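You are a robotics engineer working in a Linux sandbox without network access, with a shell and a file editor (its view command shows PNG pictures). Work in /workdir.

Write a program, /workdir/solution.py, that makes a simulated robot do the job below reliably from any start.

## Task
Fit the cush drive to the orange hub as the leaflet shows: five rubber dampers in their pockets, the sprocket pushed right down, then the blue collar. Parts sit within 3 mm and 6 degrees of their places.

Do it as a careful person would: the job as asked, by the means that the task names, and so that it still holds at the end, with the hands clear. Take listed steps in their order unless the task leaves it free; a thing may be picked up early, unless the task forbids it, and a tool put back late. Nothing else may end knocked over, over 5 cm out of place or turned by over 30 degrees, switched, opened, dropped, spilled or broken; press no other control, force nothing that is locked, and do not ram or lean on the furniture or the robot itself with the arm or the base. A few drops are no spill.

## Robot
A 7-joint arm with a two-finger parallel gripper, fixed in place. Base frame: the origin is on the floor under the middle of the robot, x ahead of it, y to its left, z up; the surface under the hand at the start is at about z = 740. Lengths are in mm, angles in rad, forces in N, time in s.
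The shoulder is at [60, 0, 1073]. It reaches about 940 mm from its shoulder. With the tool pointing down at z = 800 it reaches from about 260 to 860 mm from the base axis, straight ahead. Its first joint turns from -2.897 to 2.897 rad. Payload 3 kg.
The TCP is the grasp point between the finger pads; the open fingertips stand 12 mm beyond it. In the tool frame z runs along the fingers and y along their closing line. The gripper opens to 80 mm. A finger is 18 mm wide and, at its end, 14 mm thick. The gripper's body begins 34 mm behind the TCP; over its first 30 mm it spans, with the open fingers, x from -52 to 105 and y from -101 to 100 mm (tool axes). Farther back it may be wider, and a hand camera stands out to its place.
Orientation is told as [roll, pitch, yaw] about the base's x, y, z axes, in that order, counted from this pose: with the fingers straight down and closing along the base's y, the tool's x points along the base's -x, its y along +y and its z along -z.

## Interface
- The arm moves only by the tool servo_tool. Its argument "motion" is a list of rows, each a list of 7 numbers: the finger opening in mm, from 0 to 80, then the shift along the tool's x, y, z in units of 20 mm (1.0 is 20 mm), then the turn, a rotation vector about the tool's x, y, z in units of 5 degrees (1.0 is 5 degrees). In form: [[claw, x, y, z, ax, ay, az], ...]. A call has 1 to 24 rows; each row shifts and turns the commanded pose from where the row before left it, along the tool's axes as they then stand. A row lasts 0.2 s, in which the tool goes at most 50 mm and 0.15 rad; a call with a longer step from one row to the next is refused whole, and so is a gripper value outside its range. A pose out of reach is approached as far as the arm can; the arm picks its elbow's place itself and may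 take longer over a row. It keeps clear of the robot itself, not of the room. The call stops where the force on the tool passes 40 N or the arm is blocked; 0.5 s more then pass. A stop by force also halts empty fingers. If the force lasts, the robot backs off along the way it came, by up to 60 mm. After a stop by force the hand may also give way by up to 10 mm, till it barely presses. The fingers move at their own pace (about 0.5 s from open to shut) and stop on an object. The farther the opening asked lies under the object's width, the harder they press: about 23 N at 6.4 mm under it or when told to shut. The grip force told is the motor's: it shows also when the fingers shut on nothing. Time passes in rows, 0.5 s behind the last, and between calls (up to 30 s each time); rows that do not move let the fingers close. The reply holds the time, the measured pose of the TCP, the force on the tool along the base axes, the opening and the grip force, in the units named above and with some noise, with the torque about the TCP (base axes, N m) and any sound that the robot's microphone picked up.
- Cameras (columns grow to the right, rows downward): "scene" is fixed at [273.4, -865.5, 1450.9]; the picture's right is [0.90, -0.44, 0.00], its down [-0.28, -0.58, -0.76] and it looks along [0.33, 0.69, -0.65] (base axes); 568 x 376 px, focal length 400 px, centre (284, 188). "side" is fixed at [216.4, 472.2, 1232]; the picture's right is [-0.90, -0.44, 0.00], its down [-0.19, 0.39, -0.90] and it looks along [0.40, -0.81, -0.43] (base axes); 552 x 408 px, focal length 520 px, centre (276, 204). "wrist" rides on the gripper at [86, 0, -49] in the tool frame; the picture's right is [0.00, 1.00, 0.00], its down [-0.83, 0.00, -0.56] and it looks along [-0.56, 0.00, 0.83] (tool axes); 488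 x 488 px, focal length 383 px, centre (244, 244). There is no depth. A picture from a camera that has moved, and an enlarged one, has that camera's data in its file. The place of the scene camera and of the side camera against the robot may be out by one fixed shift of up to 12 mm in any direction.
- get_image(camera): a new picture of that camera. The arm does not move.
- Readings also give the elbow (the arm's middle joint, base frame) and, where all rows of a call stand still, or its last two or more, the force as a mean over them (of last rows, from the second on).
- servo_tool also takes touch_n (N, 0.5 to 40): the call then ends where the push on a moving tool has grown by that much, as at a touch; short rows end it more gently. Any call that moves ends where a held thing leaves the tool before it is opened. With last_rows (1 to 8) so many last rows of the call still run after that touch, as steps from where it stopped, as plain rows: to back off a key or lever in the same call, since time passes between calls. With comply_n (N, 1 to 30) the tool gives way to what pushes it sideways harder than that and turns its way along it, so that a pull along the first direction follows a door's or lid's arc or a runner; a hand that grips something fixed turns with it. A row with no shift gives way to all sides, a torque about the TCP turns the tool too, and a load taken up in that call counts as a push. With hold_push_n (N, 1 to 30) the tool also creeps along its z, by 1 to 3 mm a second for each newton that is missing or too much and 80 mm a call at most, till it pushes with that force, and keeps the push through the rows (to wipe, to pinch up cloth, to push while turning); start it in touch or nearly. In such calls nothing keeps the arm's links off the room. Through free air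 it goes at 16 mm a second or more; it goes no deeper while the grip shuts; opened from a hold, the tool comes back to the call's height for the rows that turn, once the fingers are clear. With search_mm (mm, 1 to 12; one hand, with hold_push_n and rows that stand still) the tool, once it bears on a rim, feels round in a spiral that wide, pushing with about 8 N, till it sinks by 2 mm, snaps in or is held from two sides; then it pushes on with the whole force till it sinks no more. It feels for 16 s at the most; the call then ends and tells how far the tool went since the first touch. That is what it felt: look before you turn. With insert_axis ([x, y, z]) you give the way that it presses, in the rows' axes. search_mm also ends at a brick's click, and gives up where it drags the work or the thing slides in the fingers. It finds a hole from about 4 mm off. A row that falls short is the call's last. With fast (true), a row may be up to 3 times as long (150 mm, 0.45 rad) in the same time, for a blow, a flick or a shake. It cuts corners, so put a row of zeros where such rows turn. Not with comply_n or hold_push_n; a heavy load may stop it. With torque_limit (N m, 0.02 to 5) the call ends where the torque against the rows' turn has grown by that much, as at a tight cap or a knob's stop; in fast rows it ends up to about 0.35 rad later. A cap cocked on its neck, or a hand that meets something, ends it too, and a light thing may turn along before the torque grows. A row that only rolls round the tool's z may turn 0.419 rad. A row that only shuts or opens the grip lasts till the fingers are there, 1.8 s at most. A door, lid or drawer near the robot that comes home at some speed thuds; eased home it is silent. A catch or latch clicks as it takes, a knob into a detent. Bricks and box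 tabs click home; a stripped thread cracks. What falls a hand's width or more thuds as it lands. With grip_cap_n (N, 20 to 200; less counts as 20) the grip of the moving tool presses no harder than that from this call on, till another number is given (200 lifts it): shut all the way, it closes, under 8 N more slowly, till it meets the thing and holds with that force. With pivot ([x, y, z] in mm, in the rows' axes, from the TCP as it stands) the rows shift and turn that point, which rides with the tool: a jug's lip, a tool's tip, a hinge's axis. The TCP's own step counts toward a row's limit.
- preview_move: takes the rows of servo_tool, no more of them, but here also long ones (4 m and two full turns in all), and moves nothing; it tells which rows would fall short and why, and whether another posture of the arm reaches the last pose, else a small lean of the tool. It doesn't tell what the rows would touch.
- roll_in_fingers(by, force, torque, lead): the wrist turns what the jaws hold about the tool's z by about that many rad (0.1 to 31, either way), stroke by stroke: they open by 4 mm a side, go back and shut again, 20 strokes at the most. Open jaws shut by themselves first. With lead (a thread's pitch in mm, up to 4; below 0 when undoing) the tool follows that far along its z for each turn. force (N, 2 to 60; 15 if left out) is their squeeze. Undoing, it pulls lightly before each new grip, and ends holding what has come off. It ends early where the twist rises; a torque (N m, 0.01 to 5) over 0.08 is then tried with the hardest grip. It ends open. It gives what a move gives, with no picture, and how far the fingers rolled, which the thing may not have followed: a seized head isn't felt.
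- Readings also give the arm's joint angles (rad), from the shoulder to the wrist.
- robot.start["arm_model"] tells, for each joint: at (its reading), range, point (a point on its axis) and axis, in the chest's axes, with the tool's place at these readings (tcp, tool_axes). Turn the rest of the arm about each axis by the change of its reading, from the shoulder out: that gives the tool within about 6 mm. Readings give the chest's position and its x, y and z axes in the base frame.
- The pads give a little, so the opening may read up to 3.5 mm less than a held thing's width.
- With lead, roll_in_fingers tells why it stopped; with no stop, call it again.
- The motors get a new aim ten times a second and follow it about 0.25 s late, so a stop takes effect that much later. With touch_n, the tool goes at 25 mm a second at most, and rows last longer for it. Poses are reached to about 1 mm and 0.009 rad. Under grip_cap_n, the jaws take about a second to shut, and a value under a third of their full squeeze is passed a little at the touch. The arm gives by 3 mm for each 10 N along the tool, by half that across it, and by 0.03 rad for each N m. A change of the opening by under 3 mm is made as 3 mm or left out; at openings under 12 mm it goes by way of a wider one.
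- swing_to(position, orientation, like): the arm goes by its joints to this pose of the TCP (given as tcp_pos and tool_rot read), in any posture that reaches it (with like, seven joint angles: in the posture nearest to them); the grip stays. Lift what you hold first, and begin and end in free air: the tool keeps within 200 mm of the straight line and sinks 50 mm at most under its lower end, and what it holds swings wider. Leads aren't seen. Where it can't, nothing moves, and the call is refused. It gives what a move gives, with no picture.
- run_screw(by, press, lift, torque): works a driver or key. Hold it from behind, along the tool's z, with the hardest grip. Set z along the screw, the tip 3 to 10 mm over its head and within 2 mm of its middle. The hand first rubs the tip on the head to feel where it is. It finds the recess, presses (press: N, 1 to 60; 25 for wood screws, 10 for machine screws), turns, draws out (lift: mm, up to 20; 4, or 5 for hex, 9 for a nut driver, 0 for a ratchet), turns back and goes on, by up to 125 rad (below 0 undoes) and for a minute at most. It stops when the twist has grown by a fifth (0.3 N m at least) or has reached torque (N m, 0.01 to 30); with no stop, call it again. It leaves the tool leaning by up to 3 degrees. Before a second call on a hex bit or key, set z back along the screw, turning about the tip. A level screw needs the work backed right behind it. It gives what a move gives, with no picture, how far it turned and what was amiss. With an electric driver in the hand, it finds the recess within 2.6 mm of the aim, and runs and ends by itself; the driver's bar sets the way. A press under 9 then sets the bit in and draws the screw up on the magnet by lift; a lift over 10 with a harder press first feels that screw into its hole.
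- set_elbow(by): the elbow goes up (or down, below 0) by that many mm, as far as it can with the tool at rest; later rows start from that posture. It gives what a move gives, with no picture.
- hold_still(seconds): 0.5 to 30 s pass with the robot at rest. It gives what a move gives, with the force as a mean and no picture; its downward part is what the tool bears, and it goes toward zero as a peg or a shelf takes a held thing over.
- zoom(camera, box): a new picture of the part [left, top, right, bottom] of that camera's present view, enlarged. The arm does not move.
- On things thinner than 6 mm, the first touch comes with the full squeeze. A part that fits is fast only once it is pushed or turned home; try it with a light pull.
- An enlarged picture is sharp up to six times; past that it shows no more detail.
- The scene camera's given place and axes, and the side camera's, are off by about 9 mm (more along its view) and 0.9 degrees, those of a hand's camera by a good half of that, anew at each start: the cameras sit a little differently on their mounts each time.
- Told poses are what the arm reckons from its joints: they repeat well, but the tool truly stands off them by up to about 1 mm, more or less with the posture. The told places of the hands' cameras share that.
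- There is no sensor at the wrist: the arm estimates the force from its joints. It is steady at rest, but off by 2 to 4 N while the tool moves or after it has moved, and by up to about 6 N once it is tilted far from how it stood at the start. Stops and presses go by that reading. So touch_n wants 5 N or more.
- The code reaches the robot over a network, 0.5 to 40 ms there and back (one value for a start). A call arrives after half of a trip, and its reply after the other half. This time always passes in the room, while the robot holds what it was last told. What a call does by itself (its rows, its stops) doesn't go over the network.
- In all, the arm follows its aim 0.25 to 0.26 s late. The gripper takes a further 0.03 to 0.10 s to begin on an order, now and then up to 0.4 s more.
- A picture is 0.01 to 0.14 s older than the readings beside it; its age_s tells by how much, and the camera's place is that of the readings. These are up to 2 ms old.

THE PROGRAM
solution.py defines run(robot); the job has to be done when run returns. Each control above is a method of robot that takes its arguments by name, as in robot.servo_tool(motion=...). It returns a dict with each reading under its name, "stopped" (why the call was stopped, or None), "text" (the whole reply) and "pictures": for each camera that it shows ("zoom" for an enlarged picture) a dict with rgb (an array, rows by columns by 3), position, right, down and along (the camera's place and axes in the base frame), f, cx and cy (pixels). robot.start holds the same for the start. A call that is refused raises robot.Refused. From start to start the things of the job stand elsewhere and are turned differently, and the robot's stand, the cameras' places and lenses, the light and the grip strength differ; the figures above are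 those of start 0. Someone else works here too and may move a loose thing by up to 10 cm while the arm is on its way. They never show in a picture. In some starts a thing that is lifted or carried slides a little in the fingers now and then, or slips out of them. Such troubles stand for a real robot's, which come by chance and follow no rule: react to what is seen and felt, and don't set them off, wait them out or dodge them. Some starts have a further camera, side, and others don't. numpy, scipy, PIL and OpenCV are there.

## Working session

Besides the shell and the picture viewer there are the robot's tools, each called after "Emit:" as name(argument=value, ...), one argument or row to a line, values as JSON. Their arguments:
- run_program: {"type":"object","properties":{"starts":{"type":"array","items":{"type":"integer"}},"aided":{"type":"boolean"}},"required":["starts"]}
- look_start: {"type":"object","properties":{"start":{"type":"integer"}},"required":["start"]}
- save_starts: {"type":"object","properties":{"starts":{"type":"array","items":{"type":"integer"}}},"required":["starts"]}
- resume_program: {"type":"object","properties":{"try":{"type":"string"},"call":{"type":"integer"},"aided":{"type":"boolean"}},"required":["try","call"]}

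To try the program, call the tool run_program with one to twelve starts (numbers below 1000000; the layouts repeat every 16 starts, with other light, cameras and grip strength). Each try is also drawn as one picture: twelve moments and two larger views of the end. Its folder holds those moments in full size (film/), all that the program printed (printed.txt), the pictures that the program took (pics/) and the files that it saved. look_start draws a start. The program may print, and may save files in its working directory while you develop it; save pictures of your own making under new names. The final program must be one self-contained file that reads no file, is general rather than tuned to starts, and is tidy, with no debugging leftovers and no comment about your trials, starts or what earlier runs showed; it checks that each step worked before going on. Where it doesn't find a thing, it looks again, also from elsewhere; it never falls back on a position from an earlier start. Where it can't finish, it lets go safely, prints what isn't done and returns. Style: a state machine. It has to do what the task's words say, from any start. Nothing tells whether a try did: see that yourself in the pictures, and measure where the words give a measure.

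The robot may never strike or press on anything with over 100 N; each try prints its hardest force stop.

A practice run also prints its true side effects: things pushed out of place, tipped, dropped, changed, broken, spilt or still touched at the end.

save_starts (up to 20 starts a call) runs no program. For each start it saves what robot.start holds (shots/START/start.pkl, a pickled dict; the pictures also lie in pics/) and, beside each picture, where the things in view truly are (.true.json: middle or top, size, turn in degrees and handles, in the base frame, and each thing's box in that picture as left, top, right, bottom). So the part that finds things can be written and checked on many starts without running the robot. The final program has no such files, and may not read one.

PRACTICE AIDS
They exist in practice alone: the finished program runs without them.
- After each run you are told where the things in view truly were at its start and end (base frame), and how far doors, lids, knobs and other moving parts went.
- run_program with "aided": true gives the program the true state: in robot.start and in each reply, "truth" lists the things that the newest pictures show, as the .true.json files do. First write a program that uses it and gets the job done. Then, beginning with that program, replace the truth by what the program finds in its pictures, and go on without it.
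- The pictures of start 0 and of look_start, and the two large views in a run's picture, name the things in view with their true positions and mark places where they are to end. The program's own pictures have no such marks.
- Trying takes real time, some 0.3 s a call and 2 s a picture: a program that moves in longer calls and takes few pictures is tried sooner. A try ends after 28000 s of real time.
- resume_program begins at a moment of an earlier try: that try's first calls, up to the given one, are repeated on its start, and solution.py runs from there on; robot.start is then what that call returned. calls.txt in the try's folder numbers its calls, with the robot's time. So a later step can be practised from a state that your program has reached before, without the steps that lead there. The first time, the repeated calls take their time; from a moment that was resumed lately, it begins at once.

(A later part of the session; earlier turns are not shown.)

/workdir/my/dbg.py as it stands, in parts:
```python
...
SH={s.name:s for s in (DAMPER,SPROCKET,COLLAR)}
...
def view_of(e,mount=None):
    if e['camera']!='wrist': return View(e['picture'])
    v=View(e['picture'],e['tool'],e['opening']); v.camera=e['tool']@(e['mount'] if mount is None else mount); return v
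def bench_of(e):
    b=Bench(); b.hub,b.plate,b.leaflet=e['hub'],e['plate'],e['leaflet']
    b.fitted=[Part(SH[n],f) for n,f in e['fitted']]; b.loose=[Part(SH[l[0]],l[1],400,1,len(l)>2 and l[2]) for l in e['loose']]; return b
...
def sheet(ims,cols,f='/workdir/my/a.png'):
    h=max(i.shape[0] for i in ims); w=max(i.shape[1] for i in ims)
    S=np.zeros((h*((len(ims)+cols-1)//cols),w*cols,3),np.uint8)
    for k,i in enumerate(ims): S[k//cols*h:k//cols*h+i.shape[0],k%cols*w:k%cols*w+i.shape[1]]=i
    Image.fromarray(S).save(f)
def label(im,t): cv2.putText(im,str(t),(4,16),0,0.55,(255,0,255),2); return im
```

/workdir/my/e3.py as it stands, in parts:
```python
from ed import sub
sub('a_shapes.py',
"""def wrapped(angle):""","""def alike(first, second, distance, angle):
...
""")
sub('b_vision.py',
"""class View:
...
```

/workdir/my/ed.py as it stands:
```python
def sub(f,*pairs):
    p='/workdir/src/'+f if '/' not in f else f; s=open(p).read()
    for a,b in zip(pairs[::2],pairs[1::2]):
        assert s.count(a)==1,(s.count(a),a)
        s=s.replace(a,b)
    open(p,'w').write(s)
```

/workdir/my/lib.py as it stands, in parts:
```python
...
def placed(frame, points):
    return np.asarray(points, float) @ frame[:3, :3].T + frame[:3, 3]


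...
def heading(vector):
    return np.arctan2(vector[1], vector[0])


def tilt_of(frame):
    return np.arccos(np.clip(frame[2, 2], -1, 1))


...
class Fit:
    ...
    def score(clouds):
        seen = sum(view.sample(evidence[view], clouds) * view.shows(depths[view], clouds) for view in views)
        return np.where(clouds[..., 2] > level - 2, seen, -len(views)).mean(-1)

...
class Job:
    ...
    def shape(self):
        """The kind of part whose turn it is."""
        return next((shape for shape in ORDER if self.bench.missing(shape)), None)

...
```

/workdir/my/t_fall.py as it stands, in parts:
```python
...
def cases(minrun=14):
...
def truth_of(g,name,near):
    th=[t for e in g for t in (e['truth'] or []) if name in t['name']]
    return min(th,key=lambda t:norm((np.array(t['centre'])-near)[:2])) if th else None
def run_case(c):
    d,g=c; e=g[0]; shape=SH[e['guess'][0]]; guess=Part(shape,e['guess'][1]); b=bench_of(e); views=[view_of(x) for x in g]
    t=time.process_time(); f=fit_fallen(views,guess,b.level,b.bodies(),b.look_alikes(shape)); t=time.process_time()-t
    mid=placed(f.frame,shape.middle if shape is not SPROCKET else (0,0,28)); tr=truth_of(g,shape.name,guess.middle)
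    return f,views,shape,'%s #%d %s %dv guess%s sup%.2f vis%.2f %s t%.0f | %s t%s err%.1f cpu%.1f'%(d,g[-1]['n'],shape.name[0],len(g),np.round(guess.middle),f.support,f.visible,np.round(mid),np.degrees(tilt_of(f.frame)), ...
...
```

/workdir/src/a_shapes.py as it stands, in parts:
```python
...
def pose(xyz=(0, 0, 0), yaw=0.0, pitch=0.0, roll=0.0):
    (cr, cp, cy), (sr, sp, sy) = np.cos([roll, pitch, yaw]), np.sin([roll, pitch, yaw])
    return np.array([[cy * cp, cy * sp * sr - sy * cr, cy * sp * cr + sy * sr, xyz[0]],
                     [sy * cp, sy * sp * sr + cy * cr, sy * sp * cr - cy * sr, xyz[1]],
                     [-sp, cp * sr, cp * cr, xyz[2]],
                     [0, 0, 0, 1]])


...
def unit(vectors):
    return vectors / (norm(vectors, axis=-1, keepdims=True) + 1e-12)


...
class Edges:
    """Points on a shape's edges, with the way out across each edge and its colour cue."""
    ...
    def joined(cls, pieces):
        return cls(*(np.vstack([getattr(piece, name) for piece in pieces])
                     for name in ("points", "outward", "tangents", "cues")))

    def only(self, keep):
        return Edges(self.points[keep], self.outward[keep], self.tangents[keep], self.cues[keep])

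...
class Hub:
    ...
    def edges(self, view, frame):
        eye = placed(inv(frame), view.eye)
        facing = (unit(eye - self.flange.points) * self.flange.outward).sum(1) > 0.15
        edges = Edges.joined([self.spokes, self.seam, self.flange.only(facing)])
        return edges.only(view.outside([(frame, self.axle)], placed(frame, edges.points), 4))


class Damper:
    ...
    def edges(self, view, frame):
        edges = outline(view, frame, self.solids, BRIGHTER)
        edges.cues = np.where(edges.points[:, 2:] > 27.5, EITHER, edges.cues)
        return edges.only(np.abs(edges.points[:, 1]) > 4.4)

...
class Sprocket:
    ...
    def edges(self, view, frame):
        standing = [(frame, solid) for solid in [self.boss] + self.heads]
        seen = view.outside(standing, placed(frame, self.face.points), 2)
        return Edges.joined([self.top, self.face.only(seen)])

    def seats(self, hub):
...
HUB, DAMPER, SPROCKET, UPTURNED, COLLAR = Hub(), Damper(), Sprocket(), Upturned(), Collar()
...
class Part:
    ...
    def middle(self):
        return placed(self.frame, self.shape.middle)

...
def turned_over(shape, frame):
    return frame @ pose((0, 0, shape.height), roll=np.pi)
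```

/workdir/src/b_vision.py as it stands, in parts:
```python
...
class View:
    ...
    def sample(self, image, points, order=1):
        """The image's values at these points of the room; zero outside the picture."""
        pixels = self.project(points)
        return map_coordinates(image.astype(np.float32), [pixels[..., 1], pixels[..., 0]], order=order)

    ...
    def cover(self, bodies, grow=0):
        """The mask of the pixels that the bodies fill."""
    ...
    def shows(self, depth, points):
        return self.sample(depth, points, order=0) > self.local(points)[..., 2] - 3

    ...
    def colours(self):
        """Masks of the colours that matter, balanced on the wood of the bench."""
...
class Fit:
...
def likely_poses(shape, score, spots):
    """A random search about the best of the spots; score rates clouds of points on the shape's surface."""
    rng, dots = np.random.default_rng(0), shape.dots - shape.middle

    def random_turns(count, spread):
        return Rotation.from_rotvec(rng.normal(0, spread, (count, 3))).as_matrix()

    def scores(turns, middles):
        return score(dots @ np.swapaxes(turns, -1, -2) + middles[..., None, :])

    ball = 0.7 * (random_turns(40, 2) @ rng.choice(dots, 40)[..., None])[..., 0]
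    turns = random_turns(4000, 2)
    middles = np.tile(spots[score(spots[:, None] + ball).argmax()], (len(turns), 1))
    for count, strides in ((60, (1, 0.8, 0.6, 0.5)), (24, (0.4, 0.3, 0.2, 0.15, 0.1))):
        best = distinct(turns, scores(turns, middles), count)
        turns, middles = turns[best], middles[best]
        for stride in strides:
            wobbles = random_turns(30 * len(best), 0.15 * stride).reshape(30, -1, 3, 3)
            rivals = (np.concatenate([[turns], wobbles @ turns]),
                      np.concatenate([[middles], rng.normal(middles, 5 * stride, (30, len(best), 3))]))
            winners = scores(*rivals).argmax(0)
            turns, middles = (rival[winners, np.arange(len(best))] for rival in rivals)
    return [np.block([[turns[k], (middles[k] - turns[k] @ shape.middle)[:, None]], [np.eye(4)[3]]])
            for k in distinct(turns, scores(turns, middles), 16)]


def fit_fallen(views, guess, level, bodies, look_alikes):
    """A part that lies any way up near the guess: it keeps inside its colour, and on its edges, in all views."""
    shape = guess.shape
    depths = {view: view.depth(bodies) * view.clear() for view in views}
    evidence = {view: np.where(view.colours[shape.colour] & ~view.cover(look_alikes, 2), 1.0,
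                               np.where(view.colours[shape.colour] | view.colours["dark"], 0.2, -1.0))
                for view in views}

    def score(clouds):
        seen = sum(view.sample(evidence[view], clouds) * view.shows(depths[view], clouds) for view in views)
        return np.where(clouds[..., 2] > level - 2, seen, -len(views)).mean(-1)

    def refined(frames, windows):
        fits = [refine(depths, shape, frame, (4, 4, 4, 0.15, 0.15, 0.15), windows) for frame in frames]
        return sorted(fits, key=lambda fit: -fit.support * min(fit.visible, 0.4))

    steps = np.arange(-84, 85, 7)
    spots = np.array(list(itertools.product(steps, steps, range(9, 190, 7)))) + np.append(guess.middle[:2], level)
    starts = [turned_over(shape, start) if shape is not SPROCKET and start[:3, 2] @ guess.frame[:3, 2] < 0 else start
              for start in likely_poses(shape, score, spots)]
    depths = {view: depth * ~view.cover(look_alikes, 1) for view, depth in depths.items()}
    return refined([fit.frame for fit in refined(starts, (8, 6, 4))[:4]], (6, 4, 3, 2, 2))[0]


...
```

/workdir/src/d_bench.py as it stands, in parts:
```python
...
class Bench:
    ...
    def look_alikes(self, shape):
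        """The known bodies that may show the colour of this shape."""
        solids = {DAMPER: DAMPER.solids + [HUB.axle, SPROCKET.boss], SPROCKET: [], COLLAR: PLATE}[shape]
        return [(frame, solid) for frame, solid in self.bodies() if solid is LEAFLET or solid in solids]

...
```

```bash
cd /workdir; sed -n 75,105p runs/017_start20/log.txt | cut -c1-220; echo ------; sed -n 140,175p runs/017_start21/log.txt | cut -c1-220; echo ...; sed -n 50,100p runs/017_start21/log.txt | cut -c1-200
```

```text
      #164 t270 12rows {'hold_push_n': 20} -> [633.7, -230.7, 844.4] F[-4.6, 1.3, 20.9] o14.2 g0  
   ends [-0.2 -0.6]
[inspect] #167 t274 j3=0.25 j5=-0.07 j6=1.09 j7=-2.85 o80.0
   share 0.75
   plan damper [639.5  36.8 753.7] y102.6 t0.0 sup1.00 grip 0 direct r579 yaw-1.43 lean5 roll-0 eff0.2 cpu0.4
[approach] #169 t275 j3=0.25 j5=-0.07 j6=1.09 j7=-2.85 o80.0
   plan damper [639.1  36.1 753.6] y102.7 t0.1 | true [639.0, 36.0, 754.0] y103.0 t0 sup1.00 grip 0 direct r579 yaw-1.43 lean5 roll-0 eff0.2 cpu0.6
[grasp] #173 t285 j3=-0.39 j5=0.17 j6=0.58 j7=1.34 o80.0
      #176 t289 9rows {'touch_n': 8} -> [637.0, 45.0, 769.0] F[0.1, -0.4, -0.4] o80.0 g0  
   held sup1.00 vis0.85 [638.9  35.2 792.7] y102.7 t0.4 | true [639.0, 35.0, 793.0] y103.0 t0 d [-0.6 -0.7  0.4  0.2 -0.3 -0. ]
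[carry] #180 t293 j3=-0.36 j5=0.21 j6=0.52 j7=1.32 o66.7
   held sup1.00 vis0.64 [ 576.1 -156.8  917.7] y108.2 t0.3 | true [576.0, -157.0, 918.0] y108.0 t1 d [-0.1  0.   0.1 -0.1  0.2 -0. ]
   hub refit sup1.00 vis0.64 [ 0.1 -0.1 -0.   0.   0.  -0. ]
[insert] #183 t297 j3=-0.54 j5=0.03 j6=0.66 j7=0.97 o66.7
      #186 t301 7rows {'touch_n': 8} -> [572.2, -147.4, 842.8] F[1.1, -0.4, 0.1] o66.7 g31  
[press] #188 t303 j3=-0.47 j5=0.16 j6=0.49 j7=0.89 o79.6
      #191 t307 7rows {'touch_n': 7} -> [574.5, -150.6, 845.3] F[0.0, -0.6, 3.0] o13.7 g0 touch 
      #192 t310 12rows {'hold_push_n': 20} -> [574.8, -150.6, 844.5] F[-5.6, 1.3, 22.1] o14.1 g1  
      #193 t311 4rows {} -> [574.6, -150.3, 845.1] F[-0.3, -1.2, 3.7] o13.7 g0 stopped in row 2: the force on the tool passed its limit at 40 N (the readings are from after the stop); the commanded pose is now the measur
   ends [-0.2 -0.6 -0.4]
[inspect] #195 t314 j3=-0.63 j5=-0.10 j6=0.59 j7=1.09 o80.0
   share 0.74
   plan damper [461.5 -98.2 753.5] y88.4 t0.0 sup1.00 grip 0 direct r412 yaw-1.38 lean5 roll-0 eff5.8 cpu0.8
[approach] #197 t315 j3=-0.63 j5=-0.10 j6=0.59 j7=1.09 o80.0
   plan damper [461.2 -98.9 753.7] y88.3 t0.1 | true [461.0, -99.0, 754.0] y88.0 t0 sup1.00 grip 0 direct r411 yaw-1.38 lean5 roll-0 eff5.8 cpu1.2
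[grasp] #200 t319 j3=-0.61 j5=-0.03 j6=0.33 j7=1.45 o80.0
      #203 t324 9rows {'touch_n': 8} -> [462.1, -89.8, 768.2] F[0.5, 0.6, 1.1] o80.0 g0  
   held sup1.00 vis0.84 [461.3 -99.8 793.2] y88.2 t0.4 | true [462.0, -100.0, 794.0] y88.0 t0 d [-0.3  0.5  0.2 -0.2 -0.4  0.1]
[carry] #207 t328 j3=-0.52 j5=0.12 j6=0.24 j7=1.35 o66.9
   held sup1.00 vis0.69 [ 543.1 -200.5  917.5] y180.0 t0.1 | true [543.0, -201.0, 918.0] y180.0 t0 d [-0.1  0.   0.   0.1  0.  -0.1]
   hub refit sup1.00 vis0.26 [ 0.  -0.2 -0.  -0.   0.  -0. ]
------
[grasp] #318 t529 j3=-0.44 j5=0.36 j6=0.48 j7=0.01 o80.0
      #321 t533 9rows {'touch_n': 8} -> [636.0, -64.0, 768.2] F[-0.3, 0.9, -2.6] o80.0 g0  
   held sup1.00 vis0.84 [645.3 -67.2 794.5] y159.5 t0.7 | true [645.0, -66.0, 795.0] y160.0 t0 d [-0.  -0.2  0.1 -0.2 -0.5 -0. ]
[carry] #325 t537 j3=-0.38 j5=0.40 j6=0.43 j7=-0.02 o67.1
   FORCED DROP row 1 of 7
      #327 t546 8rows {} -> [606.6, 332.1, 917.5] F[0.3, -1.8, 0.3] o0.0 g21  ['heard: thud']
[after_drop] #327 t546 j3=0.31 j5=-0.11 j6=0.91 j7=-2.23 o0.0
!! after_drop@carry#327 damper z918 hub96
[search] #329 t547 j3=0.33 j5=-0.09 j6=1.03 j7=-2.24 o80.0
[examine] #332 t553 j3=0.02 j5=-0.01 j6=1.63 j7=0.01 o80.0
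!! fallen#347 d 5v sup0.92 vis0.93 [594.9 246.6 759. ] y174.4 t89.9 | true [594.0, 248.0, 759.0] y110.0 t90
   plan damper [357.9 555.2 759.3] y173.1 t89.9 sup0.00 grip 0 aside r629 yaw1.54 lean35 roll-0 eff0.0 cpu1.5
[approach] #347 t572 j3=0.32 j5=-0.22 j6=1.02 j7=-3.15 o80.0
   plan damper [357.9 555.2 759.3] y173.1 t89.9 | true [356.0, 555.0, 759.0] y157.0 t90 sup0.00 grip 0 aside r629 yaw1.54 lean35 roll-0 eff0.0 cpu1.3
[grasp] #350 t587 j3=0.48 j5=0.43 j6=0.80 j7=-2.03 o80.0
      #353 t592 9rows {'touch_n': 8} -> [370.1, 548.7, 771.2] F[1.4, 0.3, 0.0] o80.0 g0  
   held sup1.00 vis0.87 [357.6 556.3 797.3] y174.8 t89.5 | true [356.0, 557.0, 798.0] y-124.0 t90 d [ 0.  -0.7  0.5  0.   0.3 -0.2]
[set_aside] #357 t596 j3=0.47 j5=0.43 j6=0.76 j7=-2.05 o67.1
   held sup1.00 vis0.87 [289.7 536.6 784.9] y168.3 t0.2 | true [288.0, 537.0, 785.0] y169.0 t1 d [ 0.2  0.   0.1 -0.   0.3 -0. ]
      #361 t604 9rows {'touch_n': 6} -> [277.0, 539.0, 767.9] F[-1.4, -1.0, -0.2] o67.1 g25 touch 
   plan damper [289.  536.6 754.4] y168.3 t0.0 sup0.00 grip 0 direct r582 yaw-1.39 lean10 roll0 eff0.2 cpu0.2
[approach] #363 t606 j3=-0.43 j5=-0.95 j6=0.88 j7=-0.72 o80.0
   plan damper [289.1 536.6 754.2] y168.3 t0.0 | true [288.0, 537.0, 754.0] y169.0 t0 sup1.00 grip 0 direct r582 yaw-1.39 lean10 roll-0 eff0.2 cpu0.2
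[grasp] #368 t616 j3=-0.41 j5=0.02 j6=0.55 j7=1.45 o80.0
      #371 t620 9rows {'touch_n': 8} -> [279.9, 538.1, 769.7] F[-0.3, 0.7, -0.8] o80.0 g0  
   held sup0.97 vis0.85 [289.4 536.4 793.5] y168.2 t0.3 | true [288.0, 537.0, 794.0] y169.0 t0 d [-0.  -0.3  0.2  0.1 -0.3  0.1]
[carry] #375 t624 j3=-0.37 j5=0.04 j6=0.50 j7=1.44 o67.0
   held sup0.90 vis0.77 [570.3 388.6 917.8] y9.0 t0.1 | true [569.0, 390.0, 918.0] y9.0 t0 d [-0.1  0.1  0.1 -0.  -0.2  0.1]
   hub refit sup0.70 vis0.48 [ 0.2  0.2 -0.   0.  -0.   0. ]
[insert] #379 t634 j3=0.08 j5=0.04 j6=1.11 j7=-2.69 o67.0
[back_off] #381 t636 j3=0.06 j5=0.05 j6=0.97 j7=-2.70 o67.2
!! back_off@insert#381 damper z880 hub60
[carry] #382 t638 j3=0.07 j5=0.04 j6=1.06 j7=-2.69 o67.1
   held sup0.95 vis0.77 [571.  388.6 917.9] y8.5 t12.0 | true [570.0, 390.0, 918.0] y9.0 t12 d [ 4.6 -0.4 -0.4  1.1 12.2 -0.4]
!! held#385 d sup0.95 d5mm 12deg
[carry] #385 t639 j3=0.07 j5=0.04 j6=1.11 j7=-2.68 o67.1
...
[approach] #70 t99 j3=0.08 j5=0.22 j6=0.79 j7=-1.62 o79.6
   plan damper [574.  531.7 753.8] y68.1 t0.0 | true [573.0, 532.0, 754.0] y68.0 t0 sup0.97 grip 0 direct r748 yaw3.52 lean5 roll0 eff0.3 cpu0.5
[grasp] #73 t106 j3=0.35 j5=-0.37 j6=1.14 j7=-3.35 o79.6
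      #76 t110 9rows {'touch_n': 8} -> [576.9, 539.7, 768.5] F[1.7, 2.6, 1.3] o79.6 g0  
   held sup0.81 vis0.85 [573.9 530.9 793. ] y68.3 t0.5 | true [573.0, 532.0, 793.0] y68.0 t0 d [-0.5 -0.3  0.  -0.1 -0.5 -0.1]
[carry] #80 t114 j3=0.32 j5=-0.35 j6=1.09 j7=-3.37 o67.0
   FORCED DROP row 9 of 10
[after_drop] #81 t119 j3=0.25 j5=-0.09 j6=0.98 j7=-2.60 o0.0
!! after_drop@carry#81 damper z933 hub54
[search] #83 t121 j3=0.27 j5=-0.07 j6=1.10 j7=-2.61 o80.0
[examine] #86 t127 j3=-0.10 j5=0.04 j6=1.64 j7=-0.02 o80.0
!! fallen#101 d 5v sup0.32 vis0.77 [572.2 391.9 834.8] y0.8 t15.7 | true [570.0, 393.0, 832.0] y-12.0 t33
[search] #101 t146 j3=0.16 j5=-0.12 j6=1.28 j7=-3.23 o80.0
[examine] #105 t164 j3=-0.38 j5=0.18 j6=1.66 j7=-0.10 o80.0
!! fallen#120 d 5v sup0.34 vis0.65 [570.6 391.9 831.3] y-11.5 t19.1 | true [570.0, 393.0, 832.0] y-12.0 t33
[search] #120 t184 j3=-0.53 j5=0.20 j6=1.12 j7=-3.41 o80.0
[search] #125 t206 j3=-0.15 j5=0.08 j6=1.65 j7=-0.04 o80.0
[search] #128 t209 j3=-0.10 j5=-0.04 j6=1.19 j7=0.04 o80.0
[search] #131 t213 j3=-0.30 j5=-0.14 j6=1.20 j7=0.12 o80.0
[search] #134 t217 j3=0.10 j5=0.05 j6=1.20 j7=-0.04 o80.0
[search] #137 t220 j3=0.28 j5=0.13 j6=1.20 j7=-0.12 o80.0
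[search] #141 t227 j3=-0.28 j5=-0.13 j6=1.21 j7=0.11 o80.0
[search] #144 t232 j3=0.05 j5=-0.03 j6=1.40 j7=0.02 o80.0
[search] #147 t234 j3=0.14 j5=-0.08 j6=1.46 j7=0.05 o80.0
[examine] #150 t237 j3=0.21 j5=-0.10 j6=1.66 j7=0.07 o80.0
!! fallen#165 d 5v sup0.30 vis0.67 [569.  392.1 838.5] y-16.8 t50.4 | true [570.0, 393.0, 832.0] y-12.0 t33
[search] #165 t257 j3=0.14 j5=-0.08 j6=1.16 j7=-3.23 o80.0
[search] #169 t276 j3=-0.24 j5=0.12 j6=1.67 j7=-0.07 o80.0
[search] #172 t279 j3=-0.24 j5=0.02 j6=1.40 j7=-0.02 o80.0
[search] #175 t282 j3=-0.39 j5=-0.01 j6=1.37 j7=0.02 o80.0
   plan damper [410.2 460.9 754.3] y-123.3 t0.0 sup0.85 grip 4 aside r579 yaw-1.49 lean10 roll-0 eff0.1 cpu2.1
[approach] #178 t286 j3=-0.49 j5=0.18 j6=1.55 j7=-0.12 o80.0
   plan damper [409.3 460.8 754. ] y-124.3 t0.0 | true [408.0, 461.0, 754.0] y-124.0 t0 sup0.88 grip 4 aside r579 yaw-1.51 lean10 roll0 eff0.1 cpu2.2
[grasp] #182 t294 j3=-0.46 j5=0.08 j6=0.56 j7=1.51 o56.0
      #185 t300 9rows {'touch_n': 8} -> [416.3, 456.4, 762.5] F[0.0, -0.1, -1.0] o56.0 g0  
   held sup0.87 vis0.57 [408.9 460.1 794.4] y-124.5 t0.5 | true [408.0, 461.0, 794.0] y-124.0 t1 d [ 0.3  0.  -0.3  0.   0.   0.2]
[set_aside] #189 t304 j3=-0.42 j5=0.12 j6=0.50 j7=1.51 o35.8
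   held sup1.00 vis0.57 [157.4 570.7 785.6] y-96.7 t0.2 | true [156.0, 571.0, 786.0] y-96.0 t0 d [ 0.   0.  -0.  -0.1  0.  -0. ]
      #193 t312 9rows {'touch_n': 6} -> [166.0, 570.0, 762.0] F[-0.4, 1.7, -0.8] o35.8 g26 touch 
[search] #195 t314 j3=-0.28 j5=-0.07 j6=0.52 j7=1.63 o55.8
[search] #198 t318 j3=0.11 j5=-0.03 j6=1.51 j7=0.03 o79.8
[examine] #201 t323 j3=-0.22 j5=-0.10 j6=1.20 j7=0.08 o79.8
!! fallen#216 d 5v sup0.48 vis0.62 [569.9 392.4 830.9] y-7.1 t16.6 | true [570.0, 393.0, 832.0] y-12.0 t33
[search] #216 t342 j3=0.32 j5=-0.21 j6=1.30 j7=-3.18 o79.8
[examine] #220 t362 j3=0.27 j5=0.12 j6=1.21 j7=-0.10 o79.8
!! fallen#235 d 5v sup0.82 vis0.62 [571.2 391.6 832. ] y-11.9 t32.2 | true [570.0, 393.0, 832.0] y-12.0 t33
   plan damper [352.9 448.9 754.3] y81.4 t0.0 sup0.71 grip 0 direct r545 yaw3.56 lean20 roll-0 eff0.0 cpu0.6
[approach] #235 t381 j3=0.67 j5=-0.34 j6=1.19 j7=-3.08 o79.8
   plan damper [352.7 448.3 753.9] y81.7 t0.0 | true [352.0, 449.0, 754.0] y82.0 t180 sup0.78 grip 0 direct r544 yaw3.57 lean20 roll0 eff0.0 cpu0.9
[grasp] #239 t397 j3=0.35 j5=-0.35 j6=1.04 j7=-3.29 o79.8
      #242 t402 9rows {'touch_n': 8} -> [354.2, 458.0, 768.6] F[0.6, 0.6, -0.2] o79.8 g0  
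```

```bash
cd /workdir/my; cat > t1.py <<'E'
from t_fall import *
C=cases(17)
for k,(d,g) in enumerate(C): 
    e=g[0]; tr=truth_of(g,e['guess'][0],e['guess'][1][:3,3]) if e['guess'][0] in SH else None
    print(k,d,g[-1]['n'],e['guess'][0],len(g),np.round(e['guess'][1][:3,3]),tr and (tr['centre'],tr['tilt']))
E
python3 t1.py
```

```text
0 017_start16 281 sprocket 5 [ 562. -367.  740.] ([564.0, -372.0, 792.0], 36)
1 017_start16 344 sprocket 5 [ 561. -374.  740.] ([564.0, -372.0, 792.0], 36)
2 017_start16 406 sprocket 5 [ 561. -374.  740.] ([564.0, -372.0, 792.0], 36)
3 017_start17 259 damper 5 [620. 182. 825.] ([576.0, 194.0, 818.0], 0)
4 017_start17 280 damper 5 [536. 155. 825.] ([576.0, 194.0, 818.0], 0)
5 017_start17 302 damper 5 [776. 150. 741.] ([795.0, 151.0, 754.0], 0)
6 017_start17 476 sprocket 5 [541. 164. 825.] ([573.0, 136.0, 888.0], 55)
7 017_start17 540 sprocket 5 [541. 164. 825.] ([573.0, 136.0, 888.0], 55)
8 017_start17 603 sprocket 5 [541. 164. 825.] ([573.0, 136.0, 888.0], 55)
9 017_start18 279 sprocket 5 [619. 274. 740.] ([648.0, 234.0, 768.0], 0)
10 017_start19 138 damper 5 [608. 189. 769.] ([607.0, 192.0, 759.0], 90)
11 017_start19 308 sprocket 5 [ 471. -199.  741.] ([463.0, -197.0, 795.0], 45)
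12 017_start19 372 sprocket 5 [ 468. -203.  741.] ([463.0, -197.0, 795.0], 45)
13 017_start19 428 sprocket 5 [ 469. -202.  741.] ([463.0, -197.0, 795.0], 45)
14 017_start20 60 damper 5 [ 535. -197.  824.] ([461.0, -99.0, 754.0], 0)
15 017_start20 80 damper 5 [ 615. -172.  824.] ([692.0, -189.0, 754.0], 0)
16 017_start20 106 damper 5 [ 610. -241.  824.] ([692.0, -189.0, 754.0], 0)
17 017_start20 271 damper 5 [ 620. -172.  824.] ([575.0, -156.0, 818.0], 0)
18 017_start20 342 damper 5 [ 618. -171.  824.] ([575.0, -156.0, 818.0], 0)
19 017_start20 407 damper 5 [ 617. -172.  824.] ([575.0, -156.0, 818.0], 0)
20 017_start21 101 damper 5 [560. 395. 824.] ([570.0, 393.0, 832.0], 33)
21 017_start21 120 damper 5 [488. 344. 824.] ([544.0, 341.0, 818.0], 0)
22 017_start21 165 damper 5 [475. 404. 824.] ([408.0, 461.0, 754.0], 0)
23 017_start21 216 damper 5 [569. 386. 824.] ([570.0, 393.0, 832.0], 33)
24 017_start21 235 damper 5 [475. 395. 824.] ([544.0, 341.0, 818.0], 0)
25 017_start21 271 damper 5 [351. 560. 766.] ([356.0, 555.0, 759.0], 90)
26 017_start21 347 damper 5 [596. 247. 740.] ([594.0, 248.0, 759.0], 90)
```

```bash
cd /workdir/my; cat > t1.py <<'E'
from t_fall import *
C=cases(17)
ims=[]
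for k in (0,6,11,20):
    for e in C[k][1][:4]:
        ims.append(label(cv2.resize(e['picture']['rgb'],(400,400),interpolation=cv2.INTER_AREA),k))
sheet(ims,4)
E
python3 t1.py
```

```text
(no output)
```

View /workdir/my/a.png

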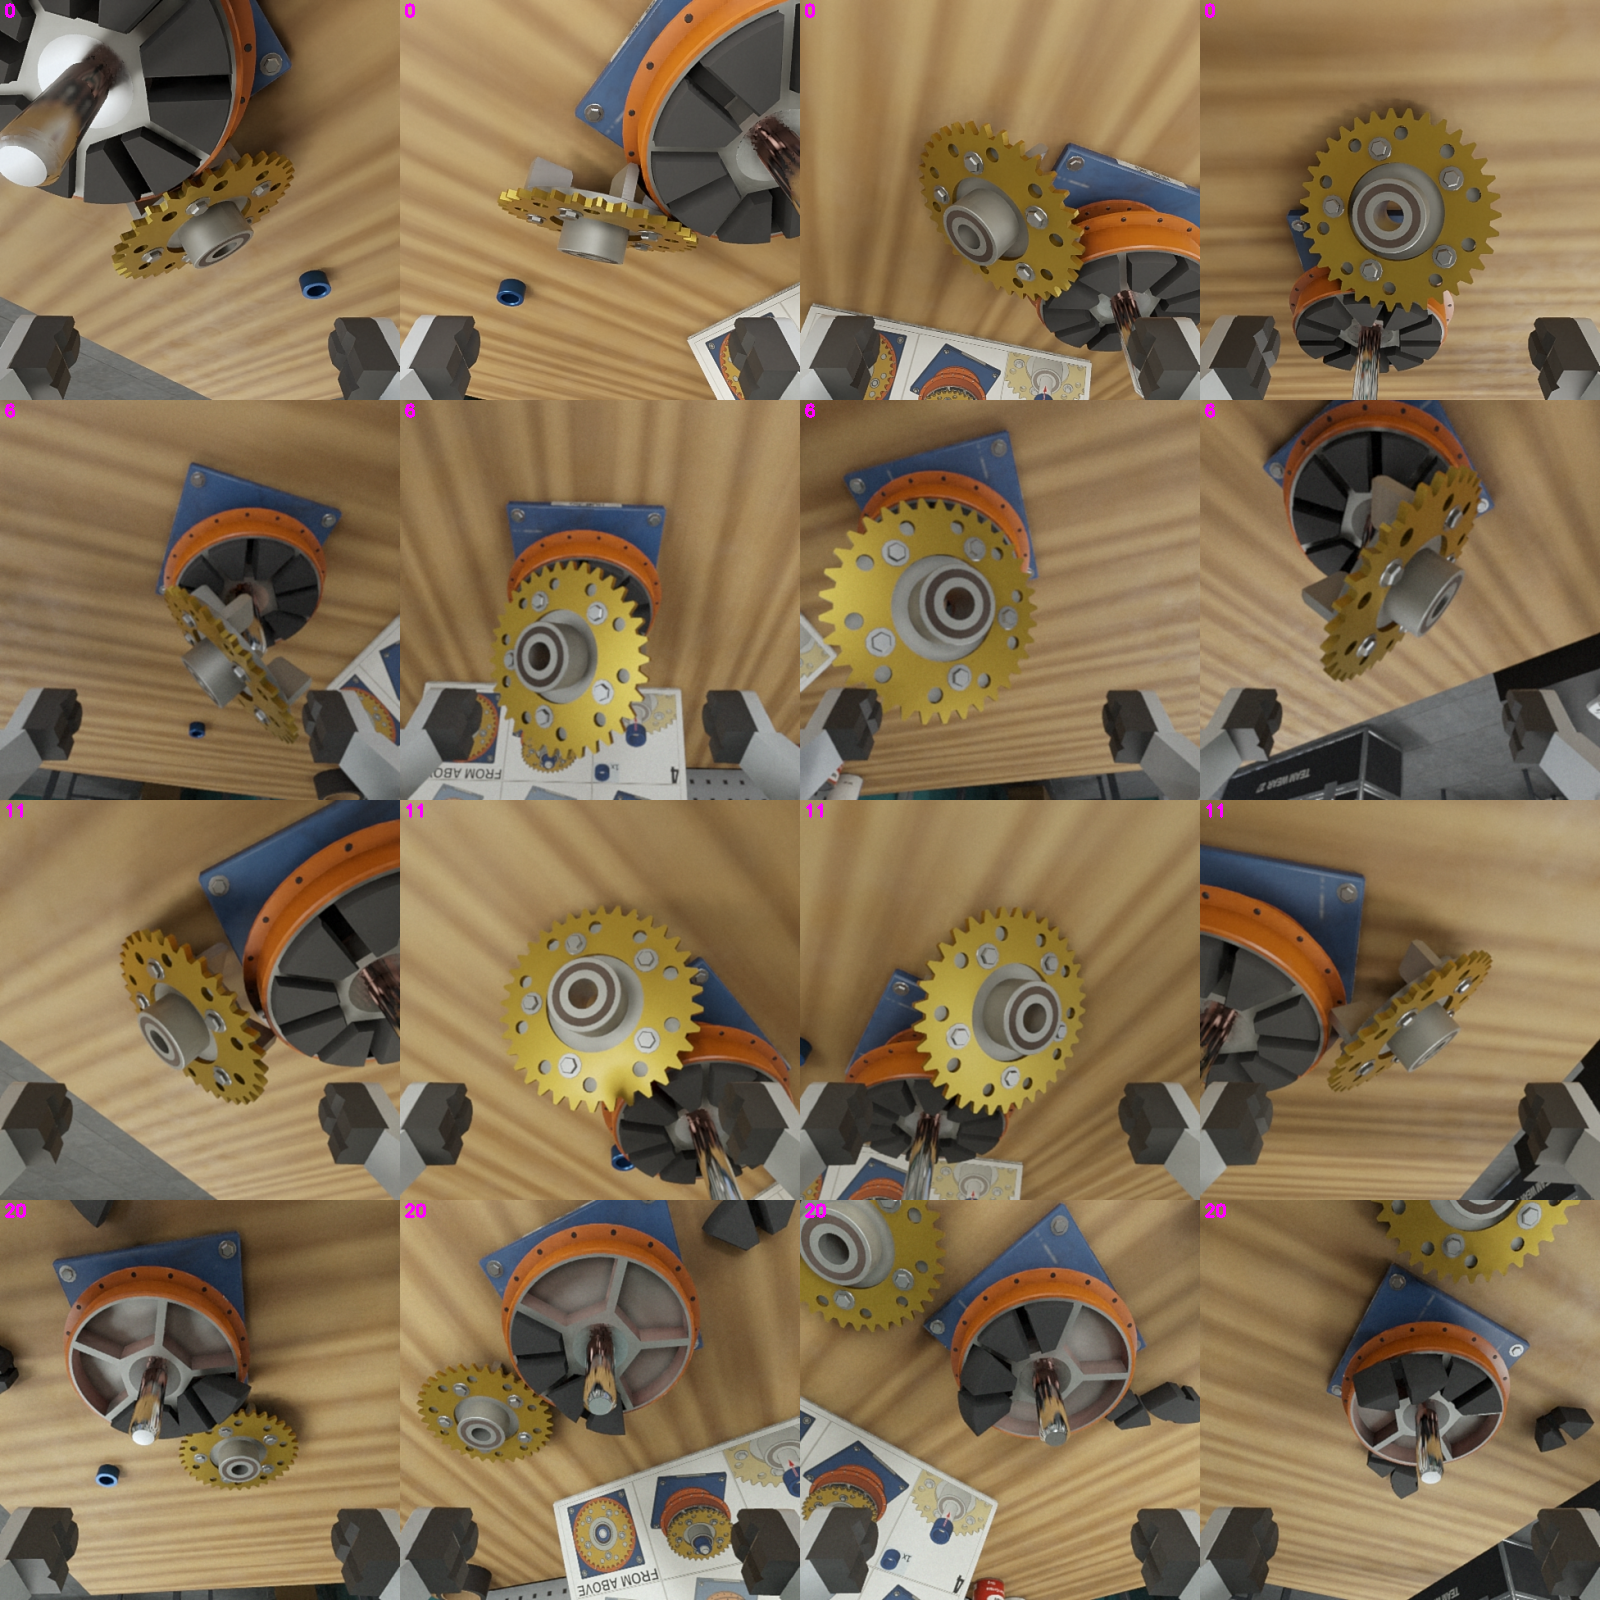

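```bash
cd /workdir/my; cat > t1.py <<'E'
from t_fall import *
C=cases(17)
orig=lib.likely_poses
def spy(shape,score,spots):
    out=orig(shape,score,spots)
    for f in out[:8]: print('   ',np.round(placed(f,(0,0,28))),'tilt %.0f'%np.degrees(tilt_of(f)),'dir %.0f'%np.degrees(heading(f[:3,2])),'sc %.2f'%score(placed(f,shape.dots)))
    return out
lib.likely_poses=spy
for k in (0,6,11,9):
    print(run_case(C[k])[3])
E
OMP_NUM_THREADS=1 python3 t1.py
```

```text
    [ 567. -305.  789.] tilt 138 dir -114 sc 0.74
    [ 577. -311.  793.] tilt 135 dir -120 sc 0.59
    [ 579. -340.  811.] tilt 129 dir 111 sc 0.58
    [ 586. -307.  797.] tilt 39 dir 20 sc 0.57
    [ 586. -308.  796.] tilt 42 dir 23 sc 0.54
    [ 579. -305.  795.] tilt 53 dir 27 sc 0.51
    [ 581. -299.  801.] tilt 43 dir 21 sc 0.51
    [ 588. -302.  803.] tilt 127 dir -155 sc 0.51
017_start16 #281 s 5v guess[ 562. -367.  774.] sup0.17 vis0.49 [ 588. -306.  798.] t36 | [564.0, -372.0, 792.0] t36 err70.6 cpu6.8
    [566. 150. 864.] tilt 112 dir 31 sc 0.51
    [592. 178. 867.] tilt 93 dir -113 sc 0.29
    [576. 174. 852.] tilt 59 dir -64 sc 0.22
    [582. 163. 853.] tilt 120 dir 117 sc 0.21
    [584. 174. 824.] tilt 64 dir -95 sc 0.20
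    [576. 174. 851.] tilt 60 dir -65 sc 0.20
    [577. 167. 855.] tilt 111 dir 118 sc 0.18
    [582. 164. 854.] tilt 117 dir 117 sc 0.18
017_start17 #476 s 5v guess[541. 164. 859.] sup0.14 vis0.75 [576. 167. 854.] t112 | [573.0, 136.0, 888.0] t55 err46.2 cpu5.4
    [ 517. -211.  791.] tilt 51 dir -54 sc 0.49
    [ 518. -213.  797.] tilt 54 dir -64 sc 0.48
    [ 523. -218.  802.] tilt 127 dir 121 sc 0.48
    [ 514. -212.  791.] tilt 53 dir -56 sc 0.47
    [ 524. -217.  807.] tilt 127 dir 117 sc 0.45
    [ 524. -219.  804.] tilt 127 dir 116 sc 0.37
    [ 508. -220.  797.] tilt 54 dir -69 sc 0.34
    [ 513. -229.  803.] tilt 126 dir 109 sc 0.29
017_start19 #308 s 5v guess[ 471. -199.  775.] sup0.15 vis0.50 [ 515. -210.  789.] t53 | [463.0, -197.0, 795.0] t45 err54.0 cpu5.7
    [646. 237. 775.] tilt 175 dir -84 sc 2.40
    [648. 237. 777.] tilt 175 dir -90 sc 2.35
    [648. 235. 778.] tilt 171 dir 102 sc 2.25
    [646. 236. 778.] tilt 179 dir 120 sc 2.22
    [646. 241. 778.] tilt 171 dir -95 sc 1.93
    [645. 236. 781.] tilt 168 dir 100 sc 1.85
    [651. 245. 777.] tilt 167 dir -99 sc 1.66
    [651. 237. 777.] tilt 163 dir 93 sc 1.58
017_start18 #279 s 5v guess[619. 274. 774.] sup0.13 vis1.00 [645. 237. 779.] t170 | [648.0, 234.0, 768.0] t0 err12.0 cpu5.7
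```

```bash
cd /workdir/my; cat > p.py <<'E'
from ed import sub
sub('a_shapes.py',
"    return frame @ pose((0, 0, shape.height), roll=np.pi)",
"    return frame @ pose((0, 0, 2 * shape.middle[2]), roll=np.pi)",
"""        return Edges.joined([self.top, self.face.only(seen)])
""",
"""        edges = Edges.joined([self.top, self.face.only(seen)])
        return edges.only(unit(placed(inv(frame), view.eye) - edges.points)[:, 2] > 0.3)
""")
sub('b_vision.py',
"""    def scores(turns, middles):
        return score(dots @ np.swapaxes(turns, -1, -2) + middles[..., None, :])
""",
"""    def scores(turns, middles):
        return score(dots @ np.swapaxes(turns, -1, -2) + middles[..., None, :], -1)
""",
"score(spots[:, None] + ball).argmax()","score(spots[:, None] + ball, 0).argmax()",
"""    evidence = {view: np.where(view.colours[shape.colour] & ~view.cover(look_alikes, 2), 1.0,
                               np.where(view.colours[shape.colour] | view.colours["dark"], 0.2, -1.0))
                for view in views}

    def score(clouds):
        seen = sum(view.sample(evidence[view], clouds) * view.shows(depths[view], clouds) for view in views)
        return np.where(clouds[..., 2] > level - 2, seen, -len(views)).mean(-1)
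""",
"""    hits = {view: view.colours[shape.colour] & ~view.cover(look_alikes, 2) for view in views}
    misses = {view: ~view.colours[shape.colour] & ~view.colours["dark"] for view in views}

    def score(clouds, miss):
        seen = sum(view.sample(hits[view] + miss * misses[view], clouds) * view.shows(depths[view], clouds)
                   for view in views)
        return np.where(clouds[..., 2] > level - 2, seen, -len(views)).mean(-1)
""",
"if shape is not SPROCKET and start[:3, 2] @ guess.frame[:3, 2] < 0 else start","if start[:3, 2] @ guess.frame[:3, 2] < 0 else start")
E
python3 p.py; cd ..; python3 build.py; cd my; OMP_NUM_THREADS=1 python3 t_fall.py 13
```

```text
1878 lines
0 013_start12 #262 d 5v guess[507. 320. 754.] sup0.92 vis1.00 [505. 318. 758.] t90 | [505.0, 318.0, 759.0] t90 err0.9 cpu11.3
1 013_start8 #193 d 5v guess[560. 341. 754.] sup0.85 vis0.80 [560. 341. 754.] t0 | [560.0, 341.0, 754.0] t0 err0.3 cpu12.4
2 014_start1 #65 d 5v guess[579. 254. 753.] sup0.36 vis0.72 [580. 254. 753.] t105 | [579.0, 254.0, 754.0] t0 err1.2 cpu9.4
3 014_start1 #88 d 5v guess[580. 255. 753.] sup0.79 vis0.74 [579. 254. 753.] t1 | [579.0, 254.0, 754.0] t0 err0.8 cpu11.9
4 014_start1 #260 d 5v guess[467. 412. 761.] sup0.91 vis1.00 [474. 405. 758.] t90 | [474.0, 405.0, 759.0] t90 err0.8 cpu8.2
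5 014_start1 #361 d 5v guess[595. 300. 753.] sup0.92 vis1.00 [598. 299. 758.] t90 | [598.0, 299.0, 759.0] t90 err1.1 cpu11.7
6 014_start2 #196 d 5v guess[567. 452. 838.] sup0.76 vis0.59 [591. 453. 841.] t36 | [590.0, 453.0, 841.0] t144 err0.8 cpu9.0
7 014_start2 #227 d 5v guess[ 80. 371. 754.] sup0.14 vis1.00 [115. 276. 767.] t26 | [517.0, 438.0, 818.0] t0 err436.7 cpu10.8
8 014_start2 #246 d 5v guess[ 571. -125.  754.] sup0.17 vis1.00 [518. -96. 760.] t63 | [579.0, 376.0, 818.0] t0 err479.5 cpu9.0
9 014_start2 #265 d 5v guess[654. 217. 754.] sup0.18 vis0.25 [544. 215. 870.] t2 | [579.0, 376.0, 818.0] t0 err172.6 cpu10.3
10 014_start2 #288 d 3v guess[312. 172. 754.] sup0.35 vis1.00 [279. 169. 778.] t88 | [526.0, 384.0, 818.0] t0 err329.8 cpu6.2
11 014_start2 #311 d 5v guess[570. 451. 838.] sup0.38 vis0.55 [588. 456. 837.] t36 | [590.0, 453.0, 841.0] t144 err4.9 cpu10.7
12 014_start2 #363 d 5v guess[334. 511. 762.] sup0.92 vis1.00 [325. 516. 759.] t90 | [325.0, 516.0, 759.0] t90 err0.6 cpu11.0
13 014_start3 #58 d 5v guess[ 635. -166.  838.] sup0.85 vis0.90 [ 646. -162.  838.] t0 | [645.0, -162.0, 838.0] t0 err0.7 cpu11.9
14 014_start3 #77 d 5v guess[ 567. -248.  838.] sup0.29 vis0.71 [ 646. -163.  840.] t64 | [645.0, -162.0, 838.0] t0 err2.2 cpu12.0
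15 014_start3 #107 d 5v guess[ 228. -529.  754.] sup0.15 vis0.97 [ 188. -427.  764.] t60 | [497.0, -75.0, 754.0] t0 err468.5 cpu10.6
16 014_start3 #129 d 5v guess[ 561. -154.  838.] sup0.27 vis0.86 [ 645. -162.  835.] t26 | [645.0, -162.0, 838.0] t0 err3.2 cpu12.1
17 014_start3 #243 d 5v guess[ 560. -135.  754.] sup0.92 vis0.56 [ 555. -163.  846.] t0 | [576.0, -156.0, 818.0] t0 err35.1 cpu12.6
18 014_start4 #168 d 5v guess[ 446. -197.  754.] sup0.94 vis0.96 [ 446. -197.  759.] t90 | [446.0, -197.0, 759.0] t90 err0.5 cpu10.0
19 014_start4 #309 d 5v guess[ 353. -500.  762.] sup0.94 vis1.00 [ 347. -503.  759.] t90 | [347.0, -503.0, 759.0] t90 err0.2 cpu9.6
20 014_start4 #343 d 5v guess[ 349. -505.  754.] sup0.93 vis1.00 [ 347. -503.  759.] t90 | [347.0, -503.0, 759.0] t90 err0.1 cpu10.4
21 014_start4 #383 d 5v guess[ 350. -505.  754.] sup0.93 vis1.00 [ 347. -503.  759.] t90 | [347.0, -503.0, 759.0] t90 err0.3 cpu10.0
22 017_start16 #281 s 5v guess[ 562. -367.  774.] sup0.20 vis0.40 [ 569. -324.  796.] t51 | [564.0, -372.0, 792.0] t36 err48.1 cpu12.3
23 017_start16 #344 s 5v guess[ 561. -374.  774.] sup0.20 vis0.41 [ 567. -321.  793.] t44 | [564.0, -372.0, 792.0] t36 err51.0 cpu12.0
24 017_start16 #406 s 5v guess[ 561. -374.  774.] sup0.16 vis0.48 [ 563. -335.  791.] t58 | [564.0, -372.0, 792.0] t36 err37.0 cpu12.3
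25 017_start17 #259 d 5v guess[620. 182. 839.] sup0.31 vis0.43 [606. 177. 834.] t45 | [576.0, 194.0, 818.0] t0 err38.0 cpu10.8
26 017_start17 #280 d 5v guess[536. 155. 839.] sup0.41 vis0.30 [616. 182. 813.] t62 | [576.0, 194.0, 818.0] t0 err42.6 cpu11.3
27 017_start17 #302 d 5v guess[776. 150. 755.] sup0.97 vis0.69 [796. 150. 755.] t0 | [795.0, 151.0, 754.0] t0 err1.1 cpu10.9
28 017_start17 #476 s 5v guess[541. 164. 859.] sup0.17 vis0.69 [564. 178. 845.] t64 | [573.0, 136.0, 888.0] t55 err60.5 cpu11.3
29 017_start17 #540 s 5v guess[541. 164. 859.] sup0.16 vis0.67 [558. 157. 857.] t75 | [573.0, 136.0, 888.0] t55 err40.9 cpu10.9
30 017_start17 #603 s 5v guess[541. 164. 859.] sup0.18 vis0.71 [565. 174. 858.] t73 | [573.0, 136.0, 888.0] t55 err48.9 cpu11.4
31 017_start18 #279 s 5v guess[619. 274. 774.] sup0.14 vis1.00 [640. 249. 783.] t46 | [648.0, 234.0, 768.0] t0 err23.3 cpu11.4
32 017_start19 #138 d 5v guess[603. 200. 762.] sup0.95 vis1.00 [607. 191. 759.] t90 | [607.0, 192.0, 759.0] t90 err0.7 cpu10.0
33 017_start19 #308 s 5v guess[ 471. -199.  775.] sup0.17 vis1.00 [ 467. -204.  795.] t57 | [463.0, -197.0, 795.0] t45 err8.4 cpu11.7
34 017_start19 #372 s 5v guess[ 468. -203.  775.] sup0.17 vis1.00 [ 490. -210.  803.] t64 | [463.0, -197.0, 795.0] t45 err30.6 cpu11.3
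35 017_start19 #428 s 5v guess[ 469. -202.  775.] sup0.13 vis0.84 [ 497. -221.  806.] t58 | [463.0, -197.0, 795.0] t45 err43.2 cpu7.3
36 017_start20 #60 d 5v guess[ 535. -197.  838.] sup0.29 vis0.40 [ 584. -158.  821.] t51 | [461.0, -99.0, 754.0] t0 err151.7 cpu7.9
37 017_start20 #80 d 5v guess[ 615. -172.  838.] sup0.34 vis0.47 [ 612. -169.  827.] t61 | [692.0, -189.0, 754.0] t0 err110.4 cpu11.1
38 017_start20 #106 d 5v guess[ 610. -241.  838.] sup0.31 vis0.38 [ 617. -179.  821.] t105 | [692.0, -189.0, 754.0] t0 err100.8 cpu11.0
39 017_start20 #271 d 5v guess[ 620. -172.  838.] sup0.44 vis0.36 [ 626. -165.  813.] t58 | [575.0, -156.0, 818.0] t0 err52.4 cpu10.9
40 017_start20 #342 d 5v guess[ 618. -171.  838.] sup0.43 vis0.31 [ 624. -176.  821.] t54 | [575.0, -156.0, 818.0] t0 err52.9 cpu10.8
41 017_start20 #407 d 5v guess[ 617. -172.  838.] sup0.46 vis0.29 [ 629. -171.  818.] t56 | [575.0, -156.0, 818.0] t0 err56.0 cpu10.5
42 017_start21 #101 d 5v guess[560. 395. 838.] sup0.72 vis0.72 [571. 392. 832.] t33 | [570.0, 393.0, 832.0] t33 err1.9 cpu7.0
43 017_start21 #120 d 5v guess[488. 344. 838.] sup0.40 vis0.66 [571. 388. 834.] t59 | [544.0, 341.0, 818.0] t0 err56.7 cpu8.0
44 017_start21 #165 d 5v guess[475. 404. 838.] sup0.29 vis0.69 [569. 392. 835.] t14 | [408.0, 461.0, 754.0] t0 err192.5 cpu4.9
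45 017_start21 #216 d 5v guess[569. 386. 838.] sup0.77 vis0.71 [571. 392. 832.] t33 | [570.0, 393.0, 832.0] t33 err1.9 cpu10.6
46 017_start21 #235 d 5v guess[475. 395. 838.] sup0.83 vis0.63 [571. 392. 832.] t32 | [544.0, 341.0, 818.0] t0 err59.1 cpu5.1
47 017_start21 #271 d 5v guess[362. 553. 762.] sup0.92 vis1.00 [358. 555. 759.] t90 | [356.0, 555.0, 759.0] t90 err2.0 cpu4.3
48 017_start21 #347 d 5v guess[596. 247. 754.] sup0.92 vis0.93 [595. 247. 759.] t90 | [594.0, 248.0, 759.0] t90 err1.7 cpu5.4
```

```bash
cd /workdir/my; cat > t1.py <<'E'
from t_fall import *
C=cases(13)
ims=[]
for k in (22,28,33,31):
    for e in C[k][1][:5]:
        v=view_of(e); im=e['picture']['rgb'].copy(); b=bench_of(e)
        im[v.colours['gold']]=(255,0,255); im[v.colours['dark']]=(0,0,255); 
        im[v.cover(b.look_alikes(SPROCKET),2)]//=2
        ims.append(label(cv2.resize(im,(320,320),interpolation=cv2.INTER_AREA),k))
sheet(ims,5)
E
python3 t1.py
```

```text
(no output)
```

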